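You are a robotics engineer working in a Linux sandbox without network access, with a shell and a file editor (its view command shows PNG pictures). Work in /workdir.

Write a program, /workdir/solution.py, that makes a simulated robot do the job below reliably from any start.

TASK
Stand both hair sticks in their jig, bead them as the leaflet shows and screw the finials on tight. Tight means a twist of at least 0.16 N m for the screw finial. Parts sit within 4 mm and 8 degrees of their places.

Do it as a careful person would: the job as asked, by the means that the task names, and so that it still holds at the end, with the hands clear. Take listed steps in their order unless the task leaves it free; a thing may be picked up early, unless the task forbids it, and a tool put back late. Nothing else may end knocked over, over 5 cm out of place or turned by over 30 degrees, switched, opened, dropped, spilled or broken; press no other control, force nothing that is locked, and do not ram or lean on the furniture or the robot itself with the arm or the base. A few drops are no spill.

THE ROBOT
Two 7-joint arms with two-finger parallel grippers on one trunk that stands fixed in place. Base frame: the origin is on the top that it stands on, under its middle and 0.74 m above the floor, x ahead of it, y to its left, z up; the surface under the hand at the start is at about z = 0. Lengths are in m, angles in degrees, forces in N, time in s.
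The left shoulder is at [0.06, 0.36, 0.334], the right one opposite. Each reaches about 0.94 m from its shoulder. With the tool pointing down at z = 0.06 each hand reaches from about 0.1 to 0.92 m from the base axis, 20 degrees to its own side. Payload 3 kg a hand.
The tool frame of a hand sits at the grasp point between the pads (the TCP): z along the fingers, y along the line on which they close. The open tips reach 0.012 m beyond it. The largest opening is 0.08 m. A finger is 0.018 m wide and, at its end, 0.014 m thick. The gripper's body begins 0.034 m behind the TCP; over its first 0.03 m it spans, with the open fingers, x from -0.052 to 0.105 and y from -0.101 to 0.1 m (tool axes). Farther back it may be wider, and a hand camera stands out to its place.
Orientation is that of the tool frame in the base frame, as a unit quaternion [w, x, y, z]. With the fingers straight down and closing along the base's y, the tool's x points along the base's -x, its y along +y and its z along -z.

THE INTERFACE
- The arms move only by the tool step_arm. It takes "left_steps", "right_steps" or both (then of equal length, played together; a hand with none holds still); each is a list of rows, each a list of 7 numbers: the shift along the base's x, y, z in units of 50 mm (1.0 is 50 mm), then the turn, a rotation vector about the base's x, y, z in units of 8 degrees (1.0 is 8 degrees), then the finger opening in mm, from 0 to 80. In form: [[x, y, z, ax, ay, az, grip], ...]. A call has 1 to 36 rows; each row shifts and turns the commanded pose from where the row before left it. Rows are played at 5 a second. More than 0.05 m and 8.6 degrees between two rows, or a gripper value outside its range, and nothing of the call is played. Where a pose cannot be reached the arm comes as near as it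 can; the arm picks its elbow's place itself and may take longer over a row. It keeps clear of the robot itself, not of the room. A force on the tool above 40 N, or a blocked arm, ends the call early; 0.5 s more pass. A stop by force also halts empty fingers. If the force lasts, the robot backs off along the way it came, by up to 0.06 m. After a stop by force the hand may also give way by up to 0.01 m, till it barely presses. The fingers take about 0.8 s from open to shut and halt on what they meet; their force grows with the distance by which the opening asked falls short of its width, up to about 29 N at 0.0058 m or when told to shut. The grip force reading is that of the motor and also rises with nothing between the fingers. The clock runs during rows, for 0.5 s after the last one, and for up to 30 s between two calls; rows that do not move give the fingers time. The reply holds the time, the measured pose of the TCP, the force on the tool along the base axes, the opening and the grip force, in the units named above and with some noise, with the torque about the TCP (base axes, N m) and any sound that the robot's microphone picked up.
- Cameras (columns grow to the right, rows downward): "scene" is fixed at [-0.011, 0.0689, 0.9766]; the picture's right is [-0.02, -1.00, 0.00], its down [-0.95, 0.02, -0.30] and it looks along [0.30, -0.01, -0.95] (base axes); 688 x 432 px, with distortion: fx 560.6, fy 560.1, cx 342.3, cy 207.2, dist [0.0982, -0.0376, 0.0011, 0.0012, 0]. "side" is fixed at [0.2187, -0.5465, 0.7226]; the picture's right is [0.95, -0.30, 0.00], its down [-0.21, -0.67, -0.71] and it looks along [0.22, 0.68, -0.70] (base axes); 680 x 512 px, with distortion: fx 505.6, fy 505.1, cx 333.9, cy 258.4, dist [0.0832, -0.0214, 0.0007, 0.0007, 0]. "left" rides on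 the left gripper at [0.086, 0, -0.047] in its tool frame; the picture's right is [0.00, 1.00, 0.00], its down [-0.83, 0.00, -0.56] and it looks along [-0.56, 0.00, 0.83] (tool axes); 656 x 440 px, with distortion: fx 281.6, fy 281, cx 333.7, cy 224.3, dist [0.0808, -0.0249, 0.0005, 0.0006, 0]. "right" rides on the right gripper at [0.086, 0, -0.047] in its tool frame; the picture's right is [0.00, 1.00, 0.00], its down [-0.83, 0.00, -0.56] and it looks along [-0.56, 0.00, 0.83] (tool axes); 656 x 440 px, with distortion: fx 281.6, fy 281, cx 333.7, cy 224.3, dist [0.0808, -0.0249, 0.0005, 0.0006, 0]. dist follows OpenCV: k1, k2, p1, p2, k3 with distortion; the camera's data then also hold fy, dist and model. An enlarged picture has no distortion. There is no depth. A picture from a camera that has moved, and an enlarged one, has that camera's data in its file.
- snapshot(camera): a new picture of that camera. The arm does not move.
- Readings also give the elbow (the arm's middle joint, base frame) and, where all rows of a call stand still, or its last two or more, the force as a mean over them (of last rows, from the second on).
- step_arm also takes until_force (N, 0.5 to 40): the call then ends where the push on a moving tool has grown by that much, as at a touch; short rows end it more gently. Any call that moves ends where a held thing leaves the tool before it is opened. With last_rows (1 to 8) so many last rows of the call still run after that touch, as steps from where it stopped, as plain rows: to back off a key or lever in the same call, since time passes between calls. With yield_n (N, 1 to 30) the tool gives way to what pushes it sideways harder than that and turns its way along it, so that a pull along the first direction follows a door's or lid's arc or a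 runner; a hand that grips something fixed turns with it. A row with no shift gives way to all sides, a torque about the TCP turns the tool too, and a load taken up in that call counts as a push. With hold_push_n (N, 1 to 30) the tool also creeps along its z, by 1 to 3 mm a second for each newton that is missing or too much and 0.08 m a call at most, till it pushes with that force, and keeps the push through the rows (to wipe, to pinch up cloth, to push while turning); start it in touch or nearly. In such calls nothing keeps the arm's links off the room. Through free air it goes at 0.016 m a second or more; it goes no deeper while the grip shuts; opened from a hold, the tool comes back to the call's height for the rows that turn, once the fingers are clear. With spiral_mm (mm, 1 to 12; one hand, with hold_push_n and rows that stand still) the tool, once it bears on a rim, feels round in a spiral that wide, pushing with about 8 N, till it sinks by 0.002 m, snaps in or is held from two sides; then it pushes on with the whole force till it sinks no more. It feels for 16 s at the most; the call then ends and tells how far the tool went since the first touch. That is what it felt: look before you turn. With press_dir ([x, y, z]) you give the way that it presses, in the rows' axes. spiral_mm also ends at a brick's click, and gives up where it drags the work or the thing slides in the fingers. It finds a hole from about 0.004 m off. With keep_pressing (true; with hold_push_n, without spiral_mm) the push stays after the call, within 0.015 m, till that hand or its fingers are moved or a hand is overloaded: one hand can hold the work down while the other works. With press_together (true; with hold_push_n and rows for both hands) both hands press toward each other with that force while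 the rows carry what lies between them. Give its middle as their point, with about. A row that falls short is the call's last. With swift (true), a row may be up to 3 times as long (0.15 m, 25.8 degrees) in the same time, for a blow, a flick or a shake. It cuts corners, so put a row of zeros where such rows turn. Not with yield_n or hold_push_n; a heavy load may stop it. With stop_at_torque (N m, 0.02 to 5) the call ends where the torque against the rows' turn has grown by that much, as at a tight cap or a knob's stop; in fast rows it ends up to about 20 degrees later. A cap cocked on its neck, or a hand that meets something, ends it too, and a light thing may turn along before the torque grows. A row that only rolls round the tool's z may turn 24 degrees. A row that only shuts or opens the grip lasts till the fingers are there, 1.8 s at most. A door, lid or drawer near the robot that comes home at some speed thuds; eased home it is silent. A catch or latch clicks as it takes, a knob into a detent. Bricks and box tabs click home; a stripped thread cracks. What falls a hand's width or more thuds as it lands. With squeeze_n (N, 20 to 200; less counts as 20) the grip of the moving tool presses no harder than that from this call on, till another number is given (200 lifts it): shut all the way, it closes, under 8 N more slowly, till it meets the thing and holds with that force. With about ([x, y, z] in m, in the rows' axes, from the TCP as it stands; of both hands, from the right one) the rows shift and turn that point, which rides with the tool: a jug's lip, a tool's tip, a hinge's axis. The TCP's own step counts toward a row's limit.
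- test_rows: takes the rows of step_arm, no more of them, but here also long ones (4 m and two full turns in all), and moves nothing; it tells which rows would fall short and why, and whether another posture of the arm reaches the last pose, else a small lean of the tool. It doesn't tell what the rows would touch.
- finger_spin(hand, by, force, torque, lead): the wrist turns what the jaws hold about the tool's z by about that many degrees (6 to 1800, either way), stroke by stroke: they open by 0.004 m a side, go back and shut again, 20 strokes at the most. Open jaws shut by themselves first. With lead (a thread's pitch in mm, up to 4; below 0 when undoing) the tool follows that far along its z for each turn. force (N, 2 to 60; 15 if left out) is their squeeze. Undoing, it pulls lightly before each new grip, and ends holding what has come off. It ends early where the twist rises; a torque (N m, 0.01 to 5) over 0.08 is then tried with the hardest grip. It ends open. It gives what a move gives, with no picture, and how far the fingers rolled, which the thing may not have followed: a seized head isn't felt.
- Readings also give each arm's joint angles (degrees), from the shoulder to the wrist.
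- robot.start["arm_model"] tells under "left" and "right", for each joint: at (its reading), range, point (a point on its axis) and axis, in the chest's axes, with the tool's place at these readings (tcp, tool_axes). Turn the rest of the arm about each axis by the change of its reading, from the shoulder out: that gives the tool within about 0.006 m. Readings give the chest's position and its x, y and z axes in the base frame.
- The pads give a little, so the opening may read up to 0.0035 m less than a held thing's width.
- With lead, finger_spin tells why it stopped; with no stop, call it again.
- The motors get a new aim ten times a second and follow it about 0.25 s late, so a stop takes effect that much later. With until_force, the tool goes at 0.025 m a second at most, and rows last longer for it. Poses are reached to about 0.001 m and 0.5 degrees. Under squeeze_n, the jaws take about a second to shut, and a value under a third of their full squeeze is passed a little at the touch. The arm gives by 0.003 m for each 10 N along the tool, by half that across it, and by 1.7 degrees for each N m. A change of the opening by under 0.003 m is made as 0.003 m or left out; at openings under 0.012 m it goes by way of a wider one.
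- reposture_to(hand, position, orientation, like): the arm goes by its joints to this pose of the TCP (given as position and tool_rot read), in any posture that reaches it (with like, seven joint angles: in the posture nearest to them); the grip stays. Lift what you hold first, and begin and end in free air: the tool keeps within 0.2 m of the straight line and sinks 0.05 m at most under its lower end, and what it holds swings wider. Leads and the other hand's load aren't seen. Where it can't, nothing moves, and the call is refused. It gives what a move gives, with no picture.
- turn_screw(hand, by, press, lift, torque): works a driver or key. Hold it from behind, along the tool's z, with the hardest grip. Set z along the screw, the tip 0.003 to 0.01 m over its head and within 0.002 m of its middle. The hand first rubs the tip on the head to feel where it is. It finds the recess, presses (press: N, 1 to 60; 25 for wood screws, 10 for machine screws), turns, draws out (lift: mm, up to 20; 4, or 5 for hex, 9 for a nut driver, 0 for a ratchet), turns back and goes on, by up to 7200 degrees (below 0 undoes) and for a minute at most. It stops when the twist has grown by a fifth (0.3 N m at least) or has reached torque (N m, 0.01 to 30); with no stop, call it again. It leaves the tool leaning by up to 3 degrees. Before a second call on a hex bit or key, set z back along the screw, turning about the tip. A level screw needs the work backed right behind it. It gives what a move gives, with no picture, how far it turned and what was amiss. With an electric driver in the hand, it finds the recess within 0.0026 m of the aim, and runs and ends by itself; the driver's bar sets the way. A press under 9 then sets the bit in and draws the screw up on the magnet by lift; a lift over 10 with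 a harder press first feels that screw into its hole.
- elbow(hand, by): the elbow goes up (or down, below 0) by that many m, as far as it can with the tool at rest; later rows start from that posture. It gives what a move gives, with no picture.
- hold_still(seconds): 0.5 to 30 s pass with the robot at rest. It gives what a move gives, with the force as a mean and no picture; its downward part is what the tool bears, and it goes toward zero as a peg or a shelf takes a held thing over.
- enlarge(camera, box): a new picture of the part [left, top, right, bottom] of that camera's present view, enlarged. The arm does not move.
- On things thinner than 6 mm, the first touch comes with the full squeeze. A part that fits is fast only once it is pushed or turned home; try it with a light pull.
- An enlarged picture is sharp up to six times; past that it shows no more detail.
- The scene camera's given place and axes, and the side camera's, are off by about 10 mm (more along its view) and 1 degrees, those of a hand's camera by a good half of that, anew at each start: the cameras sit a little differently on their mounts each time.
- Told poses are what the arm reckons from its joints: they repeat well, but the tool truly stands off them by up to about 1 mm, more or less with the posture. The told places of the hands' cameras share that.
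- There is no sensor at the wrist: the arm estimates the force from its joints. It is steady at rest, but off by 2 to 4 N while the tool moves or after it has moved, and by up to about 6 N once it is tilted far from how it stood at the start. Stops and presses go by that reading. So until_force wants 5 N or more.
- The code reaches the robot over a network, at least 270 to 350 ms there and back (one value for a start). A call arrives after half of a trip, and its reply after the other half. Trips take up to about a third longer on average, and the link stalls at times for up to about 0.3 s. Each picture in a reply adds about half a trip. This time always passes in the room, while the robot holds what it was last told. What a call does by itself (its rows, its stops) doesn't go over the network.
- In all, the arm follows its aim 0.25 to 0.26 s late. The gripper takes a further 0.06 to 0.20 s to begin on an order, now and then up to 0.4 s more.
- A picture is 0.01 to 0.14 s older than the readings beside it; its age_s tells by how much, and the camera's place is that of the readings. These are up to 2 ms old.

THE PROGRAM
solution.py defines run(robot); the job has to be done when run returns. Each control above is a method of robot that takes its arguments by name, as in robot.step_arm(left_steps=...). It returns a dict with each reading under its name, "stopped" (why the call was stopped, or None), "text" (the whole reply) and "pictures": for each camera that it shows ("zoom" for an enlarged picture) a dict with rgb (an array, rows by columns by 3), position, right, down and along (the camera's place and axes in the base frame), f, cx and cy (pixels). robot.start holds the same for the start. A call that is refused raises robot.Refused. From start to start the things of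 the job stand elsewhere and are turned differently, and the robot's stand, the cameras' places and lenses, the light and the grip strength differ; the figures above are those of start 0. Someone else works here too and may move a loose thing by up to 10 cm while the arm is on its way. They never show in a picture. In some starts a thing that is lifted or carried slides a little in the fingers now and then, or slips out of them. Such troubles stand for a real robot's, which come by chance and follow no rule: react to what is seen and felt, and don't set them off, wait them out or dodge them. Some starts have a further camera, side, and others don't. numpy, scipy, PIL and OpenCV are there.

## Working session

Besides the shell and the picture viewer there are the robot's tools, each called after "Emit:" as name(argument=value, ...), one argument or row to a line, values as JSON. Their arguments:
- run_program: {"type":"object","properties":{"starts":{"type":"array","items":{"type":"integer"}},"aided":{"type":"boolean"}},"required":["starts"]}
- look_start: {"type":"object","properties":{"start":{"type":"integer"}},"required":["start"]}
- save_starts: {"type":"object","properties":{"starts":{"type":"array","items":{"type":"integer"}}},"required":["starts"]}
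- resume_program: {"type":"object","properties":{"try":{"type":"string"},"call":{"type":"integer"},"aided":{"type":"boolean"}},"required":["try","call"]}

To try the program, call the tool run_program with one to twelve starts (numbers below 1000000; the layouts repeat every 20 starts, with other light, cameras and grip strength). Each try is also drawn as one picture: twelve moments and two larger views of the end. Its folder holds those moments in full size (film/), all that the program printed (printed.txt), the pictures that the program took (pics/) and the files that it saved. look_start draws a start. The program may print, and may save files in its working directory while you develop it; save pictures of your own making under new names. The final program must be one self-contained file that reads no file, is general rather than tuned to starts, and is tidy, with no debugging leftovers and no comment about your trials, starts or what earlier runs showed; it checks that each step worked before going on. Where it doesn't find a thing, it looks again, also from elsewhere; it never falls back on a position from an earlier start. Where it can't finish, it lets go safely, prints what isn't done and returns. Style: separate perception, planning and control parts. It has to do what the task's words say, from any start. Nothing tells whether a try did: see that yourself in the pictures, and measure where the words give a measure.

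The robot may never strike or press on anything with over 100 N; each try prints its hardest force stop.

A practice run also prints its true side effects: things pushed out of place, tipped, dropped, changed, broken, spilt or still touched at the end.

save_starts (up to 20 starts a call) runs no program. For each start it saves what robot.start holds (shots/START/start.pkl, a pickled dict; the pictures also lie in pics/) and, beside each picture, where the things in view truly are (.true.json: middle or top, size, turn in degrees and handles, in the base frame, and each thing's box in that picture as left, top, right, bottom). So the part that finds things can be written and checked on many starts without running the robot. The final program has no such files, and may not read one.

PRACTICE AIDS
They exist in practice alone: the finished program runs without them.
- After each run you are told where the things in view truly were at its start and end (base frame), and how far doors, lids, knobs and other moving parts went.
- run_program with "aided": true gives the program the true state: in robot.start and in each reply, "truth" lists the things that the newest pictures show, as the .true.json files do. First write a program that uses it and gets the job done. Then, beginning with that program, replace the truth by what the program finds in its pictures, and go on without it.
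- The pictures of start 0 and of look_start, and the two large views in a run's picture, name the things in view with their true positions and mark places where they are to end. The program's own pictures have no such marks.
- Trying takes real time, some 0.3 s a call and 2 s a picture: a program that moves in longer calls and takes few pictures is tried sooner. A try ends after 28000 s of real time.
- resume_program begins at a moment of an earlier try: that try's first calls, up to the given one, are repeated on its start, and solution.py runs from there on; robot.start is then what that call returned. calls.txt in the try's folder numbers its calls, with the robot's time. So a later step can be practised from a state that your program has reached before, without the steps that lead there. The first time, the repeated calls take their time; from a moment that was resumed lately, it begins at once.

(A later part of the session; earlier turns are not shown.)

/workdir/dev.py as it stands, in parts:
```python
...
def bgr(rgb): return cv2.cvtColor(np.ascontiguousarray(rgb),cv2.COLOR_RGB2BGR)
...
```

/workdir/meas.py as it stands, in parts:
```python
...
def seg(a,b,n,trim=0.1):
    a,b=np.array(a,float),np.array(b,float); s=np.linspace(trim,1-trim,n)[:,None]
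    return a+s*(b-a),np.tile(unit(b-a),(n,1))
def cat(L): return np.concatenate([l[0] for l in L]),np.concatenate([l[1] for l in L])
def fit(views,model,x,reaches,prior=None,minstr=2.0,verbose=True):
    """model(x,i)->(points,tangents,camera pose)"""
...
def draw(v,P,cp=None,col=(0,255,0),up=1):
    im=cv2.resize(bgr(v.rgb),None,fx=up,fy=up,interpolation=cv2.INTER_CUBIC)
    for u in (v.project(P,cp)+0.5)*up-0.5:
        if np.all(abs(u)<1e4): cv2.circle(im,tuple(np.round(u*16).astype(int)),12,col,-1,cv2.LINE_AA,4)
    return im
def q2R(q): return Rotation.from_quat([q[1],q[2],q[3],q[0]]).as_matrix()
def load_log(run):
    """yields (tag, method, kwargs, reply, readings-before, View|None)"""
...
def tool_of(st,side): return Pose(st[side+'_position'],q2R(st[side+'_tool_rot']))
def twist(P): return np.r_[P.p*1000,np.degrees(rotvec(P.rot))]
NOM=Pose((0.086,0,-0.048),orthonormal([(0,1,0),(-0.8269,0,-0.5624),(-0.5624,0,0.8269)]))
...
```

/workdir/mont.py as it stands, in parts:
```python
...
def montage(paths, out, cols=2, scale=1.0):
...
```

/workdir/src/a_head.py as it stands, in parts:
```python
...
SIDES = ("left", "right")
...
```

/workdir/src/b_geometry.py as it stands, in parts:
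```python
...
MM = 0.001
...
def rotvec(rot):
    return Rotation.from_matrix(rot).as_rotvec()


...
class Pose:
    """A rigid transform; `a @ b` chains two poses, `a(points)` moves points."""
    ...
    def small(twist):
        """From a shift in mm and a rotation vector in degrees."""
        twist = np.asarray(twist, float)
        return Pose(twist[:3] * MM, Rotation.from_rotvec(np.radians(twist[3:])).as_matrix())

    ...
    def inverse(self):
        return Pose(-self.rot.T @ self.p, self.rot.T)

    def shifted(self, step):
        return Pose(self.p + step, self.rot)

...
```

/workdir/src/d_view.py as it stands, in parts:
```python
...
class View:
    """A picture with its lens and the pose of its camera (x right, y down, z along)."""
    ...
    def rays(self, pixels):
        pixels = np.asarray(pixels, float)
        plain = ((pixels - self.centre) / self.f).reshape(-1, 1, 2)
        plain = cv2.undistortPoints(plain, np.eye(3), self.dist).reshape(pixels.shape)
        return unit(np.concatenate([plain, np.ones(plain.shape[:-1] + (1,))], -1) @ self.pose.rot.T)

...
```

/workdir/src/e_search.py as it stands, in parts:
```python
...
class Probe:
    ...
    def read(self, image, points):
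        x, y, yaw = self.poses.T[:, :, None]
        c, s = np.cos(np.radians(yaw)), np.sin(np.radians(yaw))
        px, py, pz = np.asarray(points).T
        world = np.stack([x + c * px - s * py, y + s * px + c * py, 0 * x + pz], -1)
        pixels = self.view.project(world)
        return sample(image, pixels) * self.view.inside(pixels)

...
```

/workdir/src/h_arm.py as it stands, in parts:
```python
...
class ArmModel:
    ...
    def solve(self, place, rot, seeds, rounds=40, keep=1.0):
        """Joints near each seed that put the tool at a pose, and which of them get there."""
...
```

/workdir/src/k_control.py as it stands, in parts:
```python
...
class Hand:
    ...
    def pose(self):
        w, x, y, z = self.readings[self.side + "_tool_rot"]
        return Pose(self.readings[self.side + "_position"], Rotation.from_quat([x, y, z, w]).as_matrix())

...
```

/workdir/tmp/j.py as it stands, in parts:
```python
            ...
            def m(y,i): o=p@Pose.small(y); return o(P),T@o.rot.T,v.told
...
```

View /workdir/start0/pics/000_side.png

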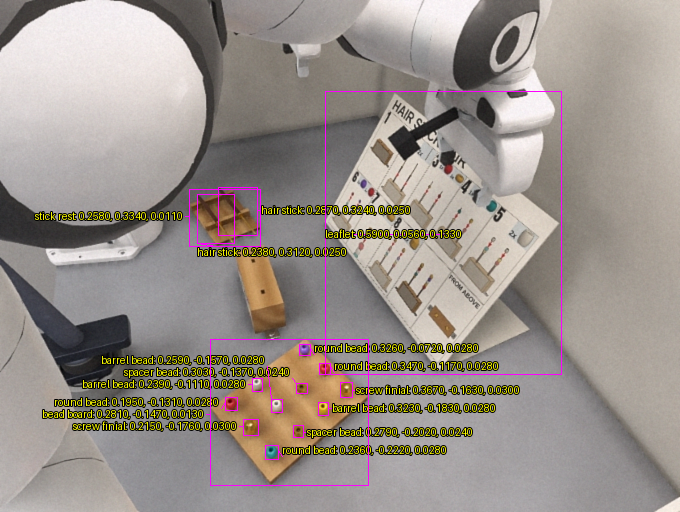

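```bash
cd /workdir; cat mont.py; cat tmp/j.py; python3 - <<'E'
from meas import *
L=load_log('005_start1')
ims=[bgr(l['pic']['rgb']) for l in L if l['pic'] is not None and 'left finger' in l['tag']]
print([l['tag'] for l in L if l['pic'] is not None and 'left finger' in l['tag']])
ims=[cv2.resize(i,None,fx=.7,fy=.7,interpolation=cv2.INTER_AREA) for i in ims]
rows=[np.hstack(ims[k:k+2]) for k in range(0,8,2)]
cv2.imwrite('tmp/m.png',np.vstack(rows))
E
```

```text
import sys, cv2, numpy as np
def montage(paths, out, cols=2, scale=1.0):
    ims=[cv2.imread(p) if isinstance(p,str) else p for p in paths]
    ims=[cv2.resize(i,None,fx=scale,fy=scale,interpolation=cv2.INTER_AREA if scale<1 else cv2.INTER_CUBIC) for i in ims if i is not None]
    h=max(i.shape[0] for i in ims); w=max(i.shape[1] for i in ims)
    rows=(len(ims)+cols-1)//cols
    M=np.zeros((rows*h,cols*w,3),np.uint8)
    for k,i in enumerate(ims):
        r,c=divmod(k,cols); M[r*h:r*h+i.shape[0],c*w:c*w+i.shape[1]]=i
    cv2.imwrite(out,M)
if __name__=='__main__':
    montage(sys.argv[4:],sys.argv[1],int(sys.argv[2]),float(sys.argv[3]))
from meas import *
CAL={}
for s in (1,2,3,4):
    L=load_log(f'005_start{s}')
    for side in SIDES:
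        E=[e for e in L if e['tag']==side+' jig']
        V=[View(e['pic']) for e in E]
        M=np.array([twist(NOM.inverse()@tool_of(e['st'],side).inverse()@v.told) for e,v in zip(E,V)])
        told=NOM@Pose.small(M.mean(0))
        # init: per-view pose by search, then per-view 6dof edge fit
        def geom(x):
            Lx,W,H,S,a,b=x
            return cat(rect(0,Lx,W,H,24,10)+rect(-S/2,a,b,H,4,3)+rect(S/2,a,b,H,4,3))
        P,T=geom([150,56,0,80,9,6]); P=P*MM
        rel=[]
        for v in V:
            p=search(v,'jig')[0][1]; p=Pose.flat(p.p[0],p.p[1],p.yaw%180,0.066)
            def m(y,i): o=p@Pose.small(y); return o(P),T@o.rot.T,v.told
            y=fit([v],m,np.zeros(6),[20,14,10,6,4,3,2],prior=[9,9,9,1,1,3],verbose=False); rel.append(p@Pose.small(y))
        from scipy.optimize import least_squares
        def r0(x):
            J=Pose.flat(x[0]*MM,x[1]*MM,x[2],x[3]*MM); C=Pose.small(x[4:])
            return np.concatenate([((v.told@C@v.told.inverse()@o)(P[::10])-J(P[::10])).ravel() for v,o in zip(V,rel)])*1000
        x=least_squares(r0,[*rel[0].p[:2]*1000,90,66,0,0,0,0,0,0],loss='soft_l1').x
        def model(x,i):
            o=Pose.flat(x[0]*MM,x[1]*MM,x[2],x[3]*MM)@Pose.small([0,0,0,x[10],x[11],0])
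            P,T=geom([150,x[12],0,*x[13:16]])
            return o(P*MM),T@o.rot.T,V[i].told@Pose.small(x[4:10])
        x=fit(V,model,np.r_[x,0,0,56,80,9,6],[5,4,3,3]); 
        print(s,side,'told',M.mean(0).round(2),'sd',M.std(0).round(2)); print('    ',x.round(2))
        CAL[s,side]=(told,told@Pose.small(x[4:10]))
pickle.dump(CAL,open('tmp/cal.pkl','wb'))
['left finger 80 -1', 'left finger 80 1', 'left finger 80 -1', 'left finger 80 1', 'left finger 50 -1', 'left finger 50 1', 'left finger 24 -1', 'left finger 24 1']
```

View /workdir/tmp/m.png

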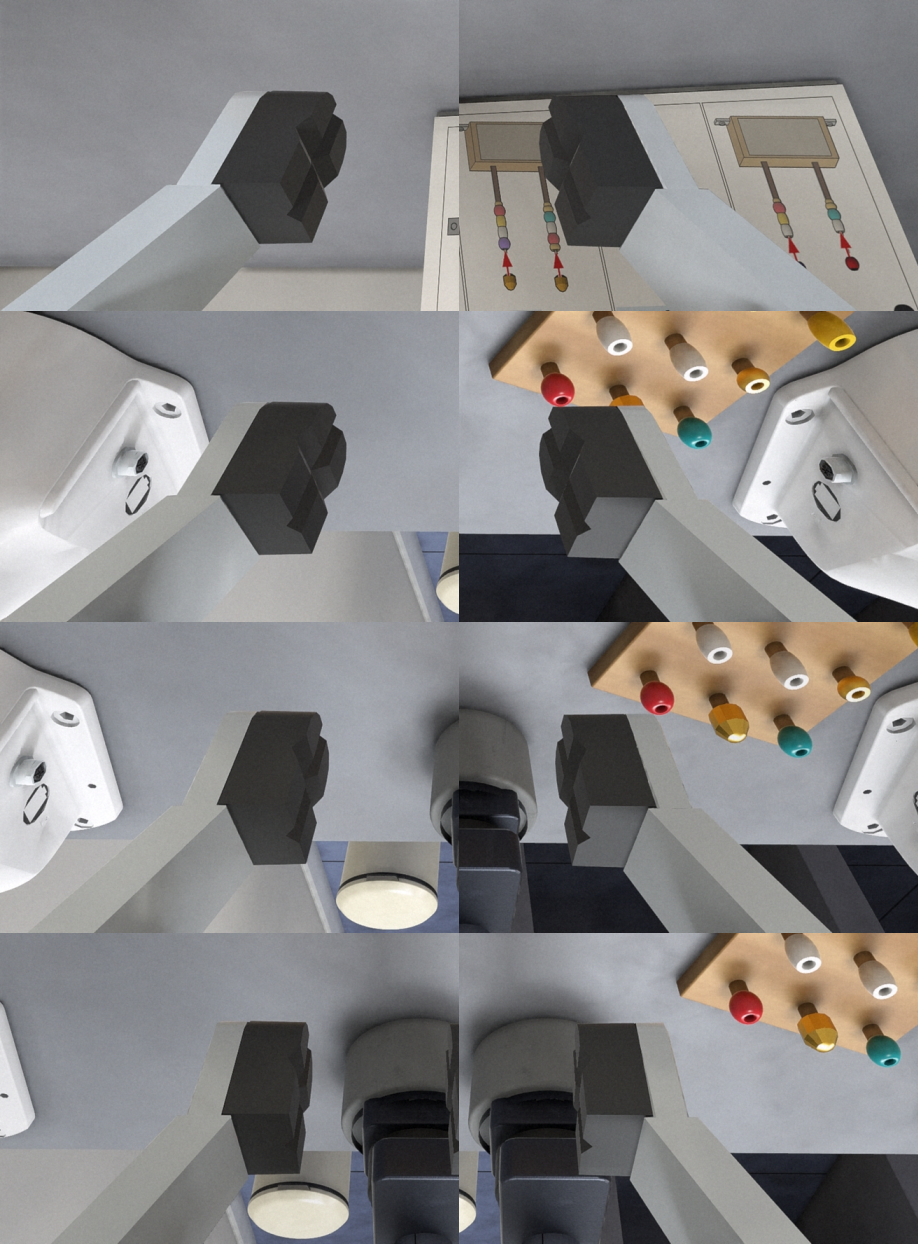

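```bash
cd /workdir; python3 - <<'E'
from meas import *
L=load_log('005_start1')
E=[l for l in L if l['pic'] is not None and 'left finger' in l['tag']]
ims=[]
for k in (0,3,6,5):
    im=E[k]['pic']['rgb'].astype(np.float32)
    im=(255*(im/255)**0.55).astype(np.uint8)
    im=bgr(im)
    x0=270 if k%2==0 else 90
    c=cv2.resize(im[110:370,x0:x0+260],None,fx=2.5,fy=2.5,interpolation=cv2.INTER_CUBIC)
    for x in range(0,260,20):
        cv2.putText(c,str(x0+x),(int(x*2.5),10),0,0.35,(0,0,255)); cv2.line(c,(int(x*2.5),12),(int(x*2.5),18),(0,0,255))
        cv2.putText(c,str(110+x),(0,int(x*2.5)),0,0.35,(0,0,255)); cv2.line(c,(22,int(x*2.5)),(30,int(x*2.5)),(0,0,255))
    ims.append(c); print(E[k]['tag'],E[k]['st']['left_grip_width'])
montage(ims,'tmp/m.png',2)
E
```

```text
left finger 80 -1 0.0801
left finger 80 1 0.0801
left finger 24 -1 0.0239
left finger 50 1 0.0499
```

View /workdir/tmp/m.png

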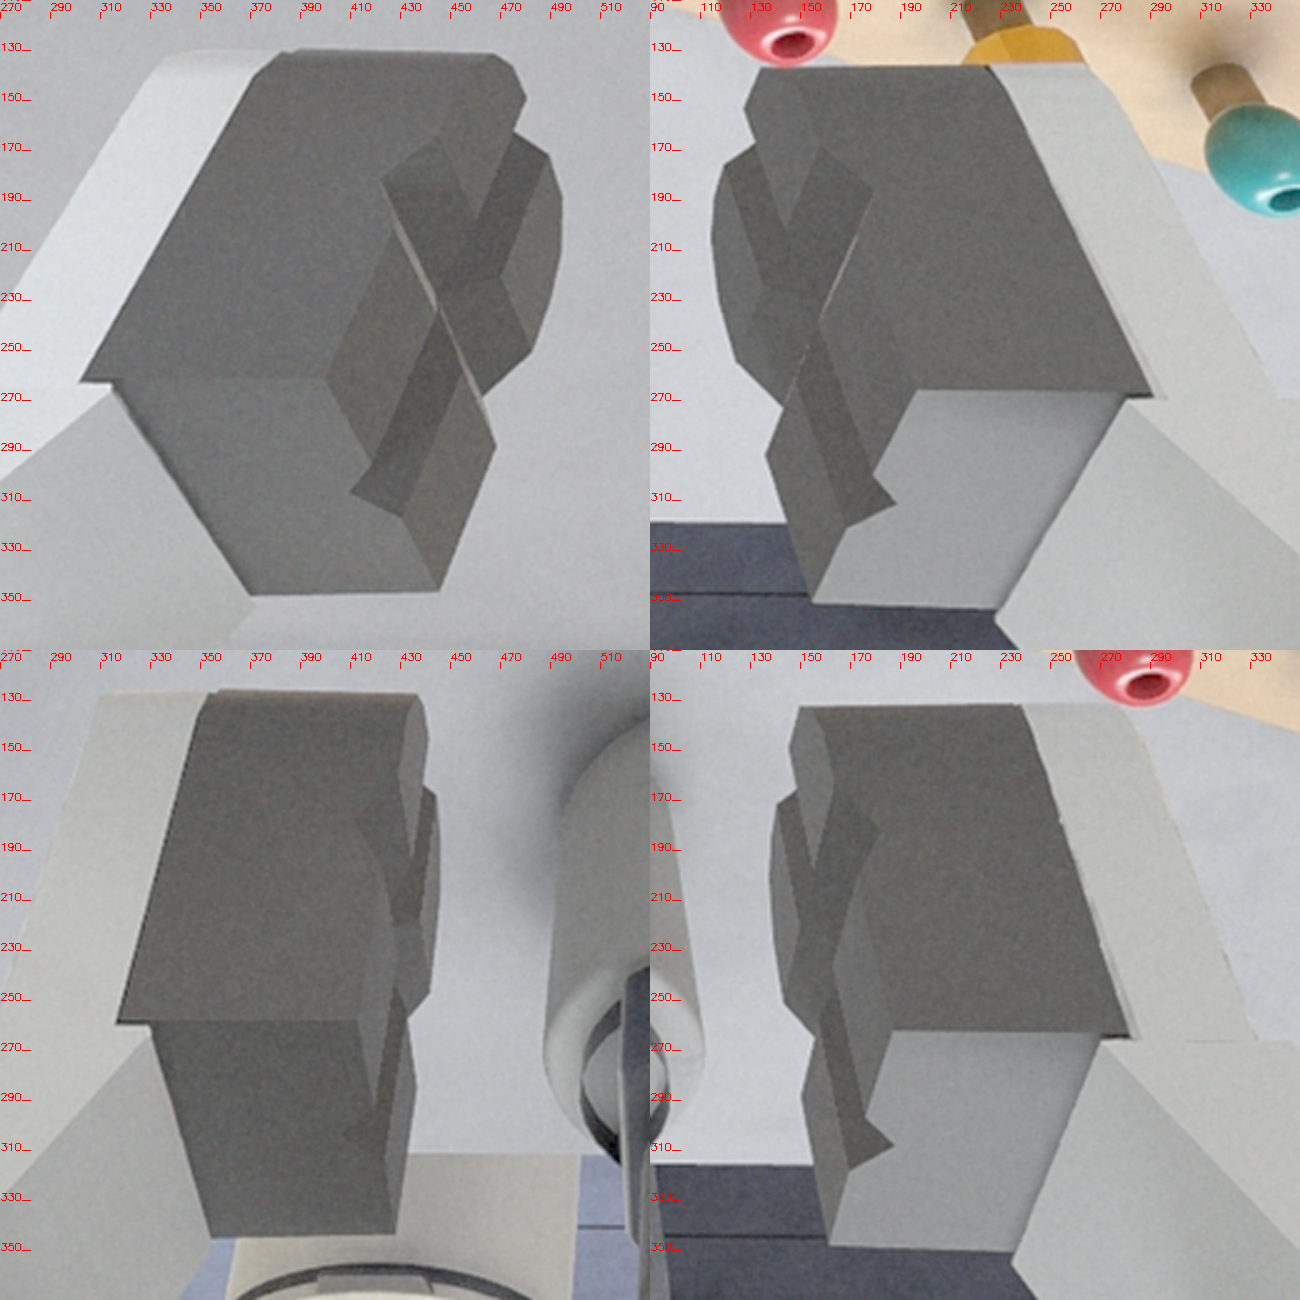

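```bash
cd /workdir; python3 - <<'E'
from meas import *
CAL=pickle.load(open('tmp/cal.pkl','rb'))
L=load_log('005_start1')
E=[l for l in L if l['pic'] is not None and 'left finger' in l['tag']]
told,true=CAL[1,'left']
print(twist(NOM.inverse()@told),twist(NOM.inverse()@true))
# corners in pics 0 and 6
c0=dict(A=(80,381),B=(290,50),C=(495,55),D=(326,380),E=(439,591),F=(249,595),G=(496,445),H=(531,352),J=(549,155),K=(513,131),M=(111,383))
c6=dict(A=(116,1023),B=(218,690),C=(417,694),D=(358,1020),E=(395,1234),F=(211,1238),G=(416,1090),H=(430,992),J=(437,797),K=(424,783),M=(150,1025))
def ray(e,px,g):
    v=View(e['pic']); 
    # zoom axes vs. mount
    v.pose=true.shifted(np.array([0,g/2,0]))
    return v.pose.p,v.rays(np.array(px))
for e in E[:2]: print(twist(told.inverse()@tool_of(e['st'],'left').inverse()@View(e['pic']).told),e['pic']['f'],e['pic']['cx'],e['pic']['cy'])
for k in c0:
    p0=((c0[k][0]+.5)/2.5-.5+270,(c0[k][1]+.5)/2.5-.5+110); p6=((c6[k][0]+.5)/2.5-.5+270,(c6[k][1]-650+.5)/2.5-.5+110)
    R=[ray(E[0],p0,.0801),ray(E[6],p6,.0239)]
    A=sum(np.eye(3)-np.outer(d,d) for o,d in R); b=sum((np.eye(3)-np.outer(d,d))@o for o,d in R)
    X=np.linalg.solve(A,b); print(k,(X*1000).round(2),[round(1000*np.linalg.norm(np.cross(X-o,d)),2) for o,d in R])
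E
```

```text
[ 0.0108 -0.0842  0.4714 -0.0007  0.0481 -0.0342] [ 2.8835  0.1941 -1.5959  0.3649  0.1779 -0.5421]
[ 0.3178  0.4267  0.0737  0.0487 -0.0019 -0.0101] 800.5 835.6 -147.1
[ 0.3178  0.4267  0.0737  0.0487 -0.0036 -0.0077] 800.1 -174.1 -146.5
A [ 8.38 -9.34 -6.25] [np.float64(0.04), np.float64(0.04)]
B [ 7.25 -9.08 10.17] [np.float64(0.05), np.float64(0.05)]
C [ 6.28  0.05 10.74] [np.float64(0.07), np.float64(0.07)]
D [ 8.01  0.12 -5.89] [np.float64(0.07), np.float64(0.07)]
E [-9.31  0.1  -5.93] [np.float64(0.02), np.float64(0.02)]
F [-8.56 -7.87 -6.49] [np.float64(0.02), np.float64(0.02)]
G [-9.37  0.15  0.52] [np.float64(0.03), np.float64(0.03)]
H [-9.09  0.23  5.02] [np.float64(0.07), np.float64(0.07)]
J [-2.77  0.21 11.53] [np.float64(0.01), np.float64(0.01)]
K [1.69 0.2  9.51] [np.float64(0.21), np.float64(0.21)]
M [ 8.65 -7.9  -6.47] [np.float64(0.04), np.float64(0.04)]
```

```bash
cd /workdir; cat > tmp/f.py <<'E'
from meas import *
CAL=pickle.load(open('tmp/cal.pkl','rb'))
EDG=np.array([[(7.4,1,10.6),(7.6,8,10.3)],[(8.9,9.3,-5),(8.9,9.2,7)],[(-8.7,1,-6),(-8.2,7,-6.4)],[(-8.7,0,-5.3),(-8.7,0,0)],
 [(-8.5,0,5.5),(-8.5,0,8)],[(-6,0,11.5),(-3,0,11.5)],[(8.7,1,-6),(8.9,7.5,-6.2)]],float)
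NP=[10,12,8,7,5,5,8]
def pad(E,g,sd):
    P,T=cat([seg(a,b,n,0) for (a,b),n in zip(E,NP)])
    P=P+(0,g/2,0); m=np.array([1,sd,1]); return P*m*MM,T*m
D={}
for s in (1,2,3,4):
    L=load_log(f'005_start{s}')
    for side in SIDES:
        D[s,side]=[(View(e['pic']),e['st'][side+'_grip_width']*1000,int(e['tag'].split()[-1])) for e in L if e['pic'] is not None and e['tag'].startswith(side+' finger')]
E
python3 - <<'E'
exec(open('tmp/f.py').read())
keys=list(D); M={}
for k in keys:
    V=D[k]; base=CAL[k][1]
    def model(x,i): P,T=pad(EDG,V[i][1],V[i][2]); return P,T,base@Pose.small(x)
    x=fit([v[0] for v in V],model,np.zeros(6),[14,10,7,5,4,3],prior=[2,2,2,1,1,1],minstr=4); print(k,x.round(2)); M[k]=base@Pose.small(x)
# joint
allv=[(j,v) for j,k in enumerate(keys) for v in D[k]]
def model(x,i):
    j,v=allv[i]; P,T=pad(EDG+x[:42].reshape(7,2,3),v[1],v[2]); return P,T,M[keys[j]]@Pose.small(x[42+6*j:48+6*j])
x=fit([v[0] for j,v in allv],model,np.zeros(42+48),[5,3,3],prior=[1]*42+[.5,.5,.5,.3,.3,.3]*8,minstr=4)
E2=EDG+x[:42].reshape(7,2,3); print(E2.round(2))
M2={k:M[k]@Pose.small(x[42+6*j:48+6*j]) for j,k in enumerate(keys)}
R=np.array([twist(CAL[k][1]@M2[k].inverse()) for k in keys]); print(R.round(2)); print(R.mean(0).round(2),R.std(0).round(2))
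pickle.dump((E2,M2),open('tmp/pad.pkl','wb'))
ims=[draw(v[0],pad(E2,v[1],v[2])[0],M2[k]) for k in [keys[1],keys[4],keys[7]] for v in D[k][:2]]
montage(ims,'tmp/m.png',2)
E
```

```text
n 419 med 0.49702574893919577 rms 1.0345243030041407
(1, 'left') [ 0.17  0.2   0.12  0.16 -0.14  0.22]
n 400 med 0.45871181375359643 rms 1.0876430820213003
(1, 'right') [ 0.34  0.15  0.59  0.2  -0.23  0.23]
n 415 med 0.49993288440817985 rms 0.9471165793965183
(2, 'left') [ 0.59  0.46  0.63  0.22 -0.2   0.22]
n 413 med 0.6254486957335287 rms 1.0970111341120607
(2, 'right') [-0.27  0.76  0.92  0.39  0.04 -0.24]
n 414 med 0.512943884997425 rms 0.9014250054195502
(3, 'left') [ 0.28  0.59  0.25  0.14 -0.13  0.21]
n 405 med 0.4751076951044755 rms 0.9603601654317863
(3, 'right') [-0.43  0.05  0.85  0.18  0.08  0.01]
n 411 med 0.5198020096225631 rms 0.98540363761381
(4, 'left') [ 0.67  0.21  0.28  0.17 -0.3   0.3 ]
n 402 med 0.5371018158039649 rms 1.0693000748313326
(4, 'right') [ 1.15  0.62  0.54  0.28 -0.48  0.23]
n 3364 med 0.287243146771601 rms 0.4712784179665678
[[[ 6.77  1.05 10.67]
  [ 7.34  8.02 10.4 ]]

 [[ 8.84  9.41 -5.  ]
  [ 8.72  9.51  7.  ]]

 [[-8.77  1.   -5.94]
  [-8.8   7.   -6.07]]

 [[-8.92  0.08 -5.3 ]
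  [-8.8  -0.01  0.  ]]

 [[-8.93  0.06  5.55]
  [-8.72  0.06  8.02]]

 [[-5.99  0.1  11.46]
  [-3.02  0.08 11.73]]

 [[ 8.55  1.01 -5.9 ]
  [ 8.82  7.51 -6.08]]]
[[-0.03  0.25 -0.19  0.03 -0.18 -0.13]
 [ 0.15  0.22 -0.67  0.06 -0.2  -0.1 ]
 [ 0.4  -0.08 -0.57 -0.03 -0.24 -0.2 ]
 [ 0.74  0.09 -0.92 -0.02 -0.36  0.31]
 [ 0.42  0.15 -0.09  0.05 -0.17 -0.06]
 [ 0.28  0.23 -0.96  0.03 -0.18 -0.12]
 [ 0.06  0.15 -0.38 -0.01 -0.24 -0.17]
 [ 0.5  -0.13 -0.52 -0.15 -0.27 -0.27]]
[ 0.32  0.11 -0.54 -0.01 -0.23 -0.09] [0.24 0.14 0.29 0.06 0.06 0.16]
```

View /workdir/tmp/m.png

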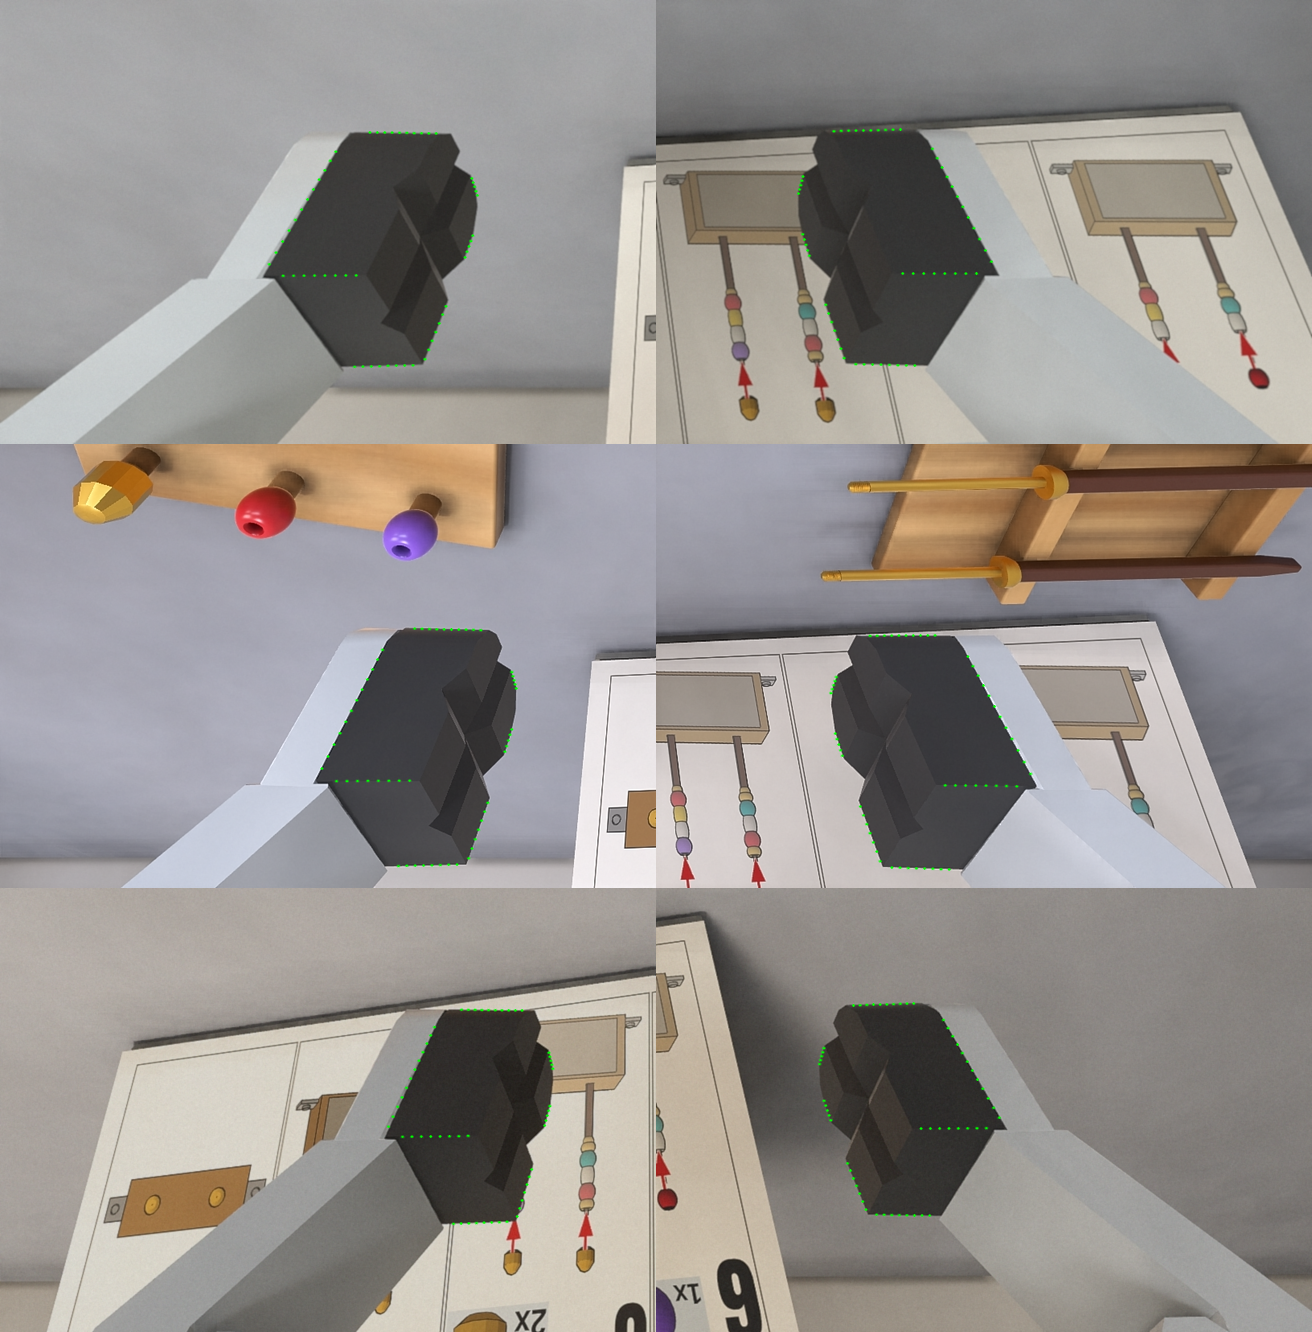

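```bash
cd /workdir; python3 - <<'E'
exec(open('tmp/f.py').read())
E2,M2=pickle.load(open('tmp/pad.pkl','rb'))
keys=list(D)
# joint refit with per-view finger offsets (not for 80)
allv=[(j,v) for j,k in enumerate(keys) for v in D[k]]
nv=len(allv)
def model(x,i):
    j,v=allv[i]; g=80 if v[1]>79 else v[1]+2*x[90+i]
    P,T=pad(E2+x[:42].reshape(7,2,3),g,v[2]); return P,T,M2[keys[j]]@Pose.small(x[42+6*j:48+6*j])
x=fit([v[0] for j,v in allv],model,np.zeros(90+nv),[3,2],prior=[.3]*42+[.5,.5,.5,.3,.3,.3]*8+[.1]*nv,minstr=5)
print(x[90:].reshape(8,8)[:,4:].round(2))
E3=E2+x[:42].reshape(7,2,3); M3={k:M2[k]@Pose.small(x[42+6*j:48+6*j]) for j,k in enumerate(keys)}
R=np.array([twist(CAL[k][1]@M3[k].inverse()) for k in keys]); print(R.mean(0).round(2),R.std(0).round(2))
print(E3.round(2).tolist())
for name,idx in (('first',[0,1]),('second',[2,3]),('80+24',[2,3,6,7])):
  out=[];o2=[]
  for k in keys:
    V=[D[k][i] for i in idx]
    def model(x,i): P,T=pad(E3,min(80,V[i][1]),V[i][2]); return P,T,Pose.small(x)@M3[k]
    y=fit([v[0] for v in V],model,np.zeros(6),[4,3,2],prior=[5,5,5,1,1,1],minstr=5,verbose=False); out.append(y); o2.append(twist(CAL[k][1]@(Pose.small(y)@M3[k]).inverse()))
  print(name,np.mean(out,0).round(2),np.std(out,0).round(2),np.mean(o2,0).round(2),np.std(o2,0).round(2))
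pickle.dump((E3,M3),open('tmp/pad3.pkl','wb'))
E
```

```text
n 3294 med 0.2348765017621705 rms 0.3881175589694718
[[ 0.05  0.03  0.05  0.  ]
 [ 0.04  0.03  0.03  0.01]
 [ 0.04  0.03  0.   -0.02]
 [ 0.01  0.02 -0.05 -0.01]
 [-0.02 -0.01 -0.07 -0.07]
 [-0.01 -0.03 -0.06 -0.08]
 [ 0.04  0.03  0.03  0.02]
 [ 0.04  0.01  0.03  0.01]]
[ 0.32  0.12 -0.54  0.   -0.23 -0.07] [0.21 0.13 0.28 0.05 0.05 0.15]
[[[6.71, 1.05, 10.7], [7.33, 8.02, 10.4]], [[8.78, 9.44, -5.0], [8.72, 9.51, 7.0]], [[-8.77, 1.0, -5.94], [-8.83, 7.01, -6.06]], [[-8.87, 0.06, -5.3], [-8.76, -0.03, -0.0]], [[-8.9, 0.04, 5.54], [-8.67, 0.04, 8.02]], [[-5.99, 0.08, 11.45], [-3.02, 0.06, 11.7]], [[8.54, 1.01, -5.89], [8.81, 7.51, -6.07]]]
first [-0.04 -0.03  0.02 -0.03 -0.09 -0.04] [0.06 0.08 0.03 0.1  0.17 0.19] [ 0.35  0.14 -0.55  0.03 -0.14 -0.03] [0.23 0.16 0.29 0.13 0.19 0.17]
second [-0.05  0.05  0.02  0.04  0.02  0.08] [0.05 0.1  0.02 0.12 0.05 0.22] [ 0.37  0.07 -0.56 -0.04 -0.25 -0.15] [0.21 0.15 0.29 0.13 0.07 0.2 ]
80+24 [-0.05 -0.    0.03 -0.02  0.01 -0.04] [0.02 0.02 0.01 0.02 0.04 0.05] [ 0.36  0.12 -0.56  0.02 -0.24 -0.04] [0.22 0.13 0.28 0.05 0.07 0.16]
```

```bash
cd /workdir; python3 - <<'E'
from meas import *
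TM=Pose((0.0858,0,-0.0474),NOM.rot)
for s in (1,2,3,4):
    L=load_log(f'005_start{s}')
    for side in SIDES:
        A=[];B=[];C=[];Rr=[];S=[]
        for k,e in enumerate(L):
            if e['n']=='reposture_to' and e['kw']['hand']==side: cmd=Pose(e['kw']['position'],q2R(e['kw']['orientation'])); first=tool_of(e['st'],side)
            if e['tag']==side+' jig':
                t=tool_of(e['st'],side); c=View(e['pic']).told@TM.inverse()
                A.append(t.p-cmd.p); B.append(c.p-cmd.p); Rr.append(np.degrees(rotvec(t.rot.T@c.rot))); S.append(first.p-t.p); C.append(np.degrees(rotvec(cmd.rot.T@c.rot)))
        f=lambda A,k=1000:(np.mean(A,0)*k).round(2).tolist()+['sd']+(np.std(A,0)*k).round(2).tolist()
        print(s,side,'read-cmd',f(A),'cam-cmd',f(B)); print('      rot',f(Rr,1),'cam-cmd rot',f(C,1),'settle',f(S))
print(L[5]['r']['text'][:900])
E
```

```text
1 left read-cmd [0.17, -0.06, 0.05, 'sd', 0.27, 0.19, 0.16] cam-cmd [0.64, 0.4, 0.16, 'sd', 0.21, 0.25, 0.29]
      rot [-0.02, -0.0, -0.06, 'sd', 0.05, 0.08, 0.04] cam-cmd rot [-0.02, -0.06, -0.07, 'sd', 0.08, 0.16, 0.12] settle [0.09, 0.06, -0.03, 'sd', 0.26, 0.07, 0.12]
1 right read-cmd [-0.02, -0.18, -0.1, 'sd', 0.3, 0.26, 0.19] cam-cmd [0.26, -0.01, 0.77, 'sd', 0.31, 0.25, 0.18]
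      rot [0.01, -0.0, -0.04, 'sd', 0.04, 0.07, 0.05] cam-cmd rot [-0.03, -0.03, -0.03, 'sd', 0.1, 0.09, 0.1] settle [-0.07, 0.08, 0.01, 'sd', 0.2, 0.18, 0.1]
2 left read-cmd [0.02, -0.14, -0.03, 'sd', 0.29, 0.22, 0.24] cam-cmd [0.45, 0.67, 0.07, 'sd', 0.27, 0.22, 0.18]
      rot [0.01, 0.02, -0.0, 'sd', 0.03, 0.04, 0.06] cam-cmd rot [-0.05, 0.0, -0.04, 'sd', 0.11, 0.14, 0.14] settle [0.05, 0.01, -0.04, 'sd', 0.09, 0.07, 0.09]
2 right read-cmd [-0.01, 0.15, -0.01, 'sd', 0.16, 0.26, 0.19] cam-cmd [0.37, 0.28, 1.15, 'sd', 0.23, 0.2, 0.23]
      rot [0.01, 0.02, 0.0, 'sd', 0.05, 0.04, 0.04] cam-cmd rot [-0.03, -0.03, -0.02, 'sd', 0.11, 0.11, 0.07] settle [0.02, -0.06, -0.0, 'sd', 0.07, 0.07, 0.09]
3 left read-cmd [0.07, 0.17, -0.04, 'sd', 0.3, 0.23, 0.28] cam-cmd [-0.18, 0.89, 0.16, 'sd', 0.32, 0.16, 0.26]
      rot [0.02, 0.01, -0.05, 'sd', 0.04, 0.08, 0.05] cam-cmd rot [-0.05, -0.05, 0.05, 'sd', 0.14, 0.14, 0.13] settle [0.03, 0.07, 0.02, 'sd', 0.12, 0.12, 0.14]
3 right read-cmd [-0.0, -0.2, 0.09, 'sd', 0.35, 0.19, 0.25] cam-cmd [0.06, 0.08, 1.19, 'sd', 0.36, 0.18, 0.19]
      rot [-0.02, -0.01, -0.04, 'sd', 0.08, 0.07, 0.05] cam-cmd rot [-0.04, -0.04, -0.03, 'sd', 0.13, 0.14, 0.07] settle [-0.04, -0.04, -0.03, 'sd', 0.09, 0.09, 0.13]
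4 left read-cmd [0.02, 0.06, 0.02, 'sd', 0.15, 0.21, 0.24] cam-cmd [0.79, -0.56, 0.21, 'sd', 0.26, 0.3, 0.38]
      rot [-0.01, 0.0, -0.01, 'sd', 0.04, 0.05, 0.04] cam-cmd rot [-0.09, -0.01, 0.03, 'sd', 0.1, 0.09, 0.09] settle [0.07, 0.07, 0.08, 'sd', 0.09, 0.14, 0.11]
4 right read-cmd [-0.07, -0.1, -0.05, 'sd', 0.23, 0.26, 0.27] cam-cmd [0.13, -0.4, 1.3, 'sd', 0.21, 0.29, 0.3]
      rot [-0.01, -0.02, 0.01, 'sd', 0.05, 0.03, 0.05] cam-cmd rot [-0.03, 0.0, 0.01, 'sd', 0.15, 0.13, 0.17] settle [0.03, -0.03, 0.01, 'sd', 0.13, 0.15, 0.09]
time: 12.6
left_position: [0.4207, 0.1602, 0.3919]
left_tool_rot: [-0.001, 0.0, 1.0, 0.002]
left_wrist_force: [-0.7, -0.3, -0.2]
left_moment: [-0.13, -0.09, -0.03]
left_grip_width: 0.0801
left_grasp_force: 0.0
left_joint angles: [28.9, -26.0, 0.1, 136.1, -0.1, 70.0, 29.1]
left_elbow: [0.0038, 0.3911, 0.6541]
right_position: [0.3573, -0.3603, 0.6009]
right_tool_rot: [-0.001, -0.001, 1.0, -0.003]
right_wrist_force: [-0.1, 0.8, 1.3]
right_moment: [0.16, 0.18, 0.17]
right_grip_width: 0.0801
right_grasp_force: 0.0
right_joint angles: [0.1, -40.0, 0.0, 115.1, -0.3, 105.0, -0.1]
right_elbow: [-0.0801, -0.36, 0.629]
chest position: [-0.0001, -0.0001, 0.3339]
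chest axes: [[1.0, -0.0001, 0.0], [0.0001, 1.0, 0.0], [0.0, 0.0, 1.0]]
```

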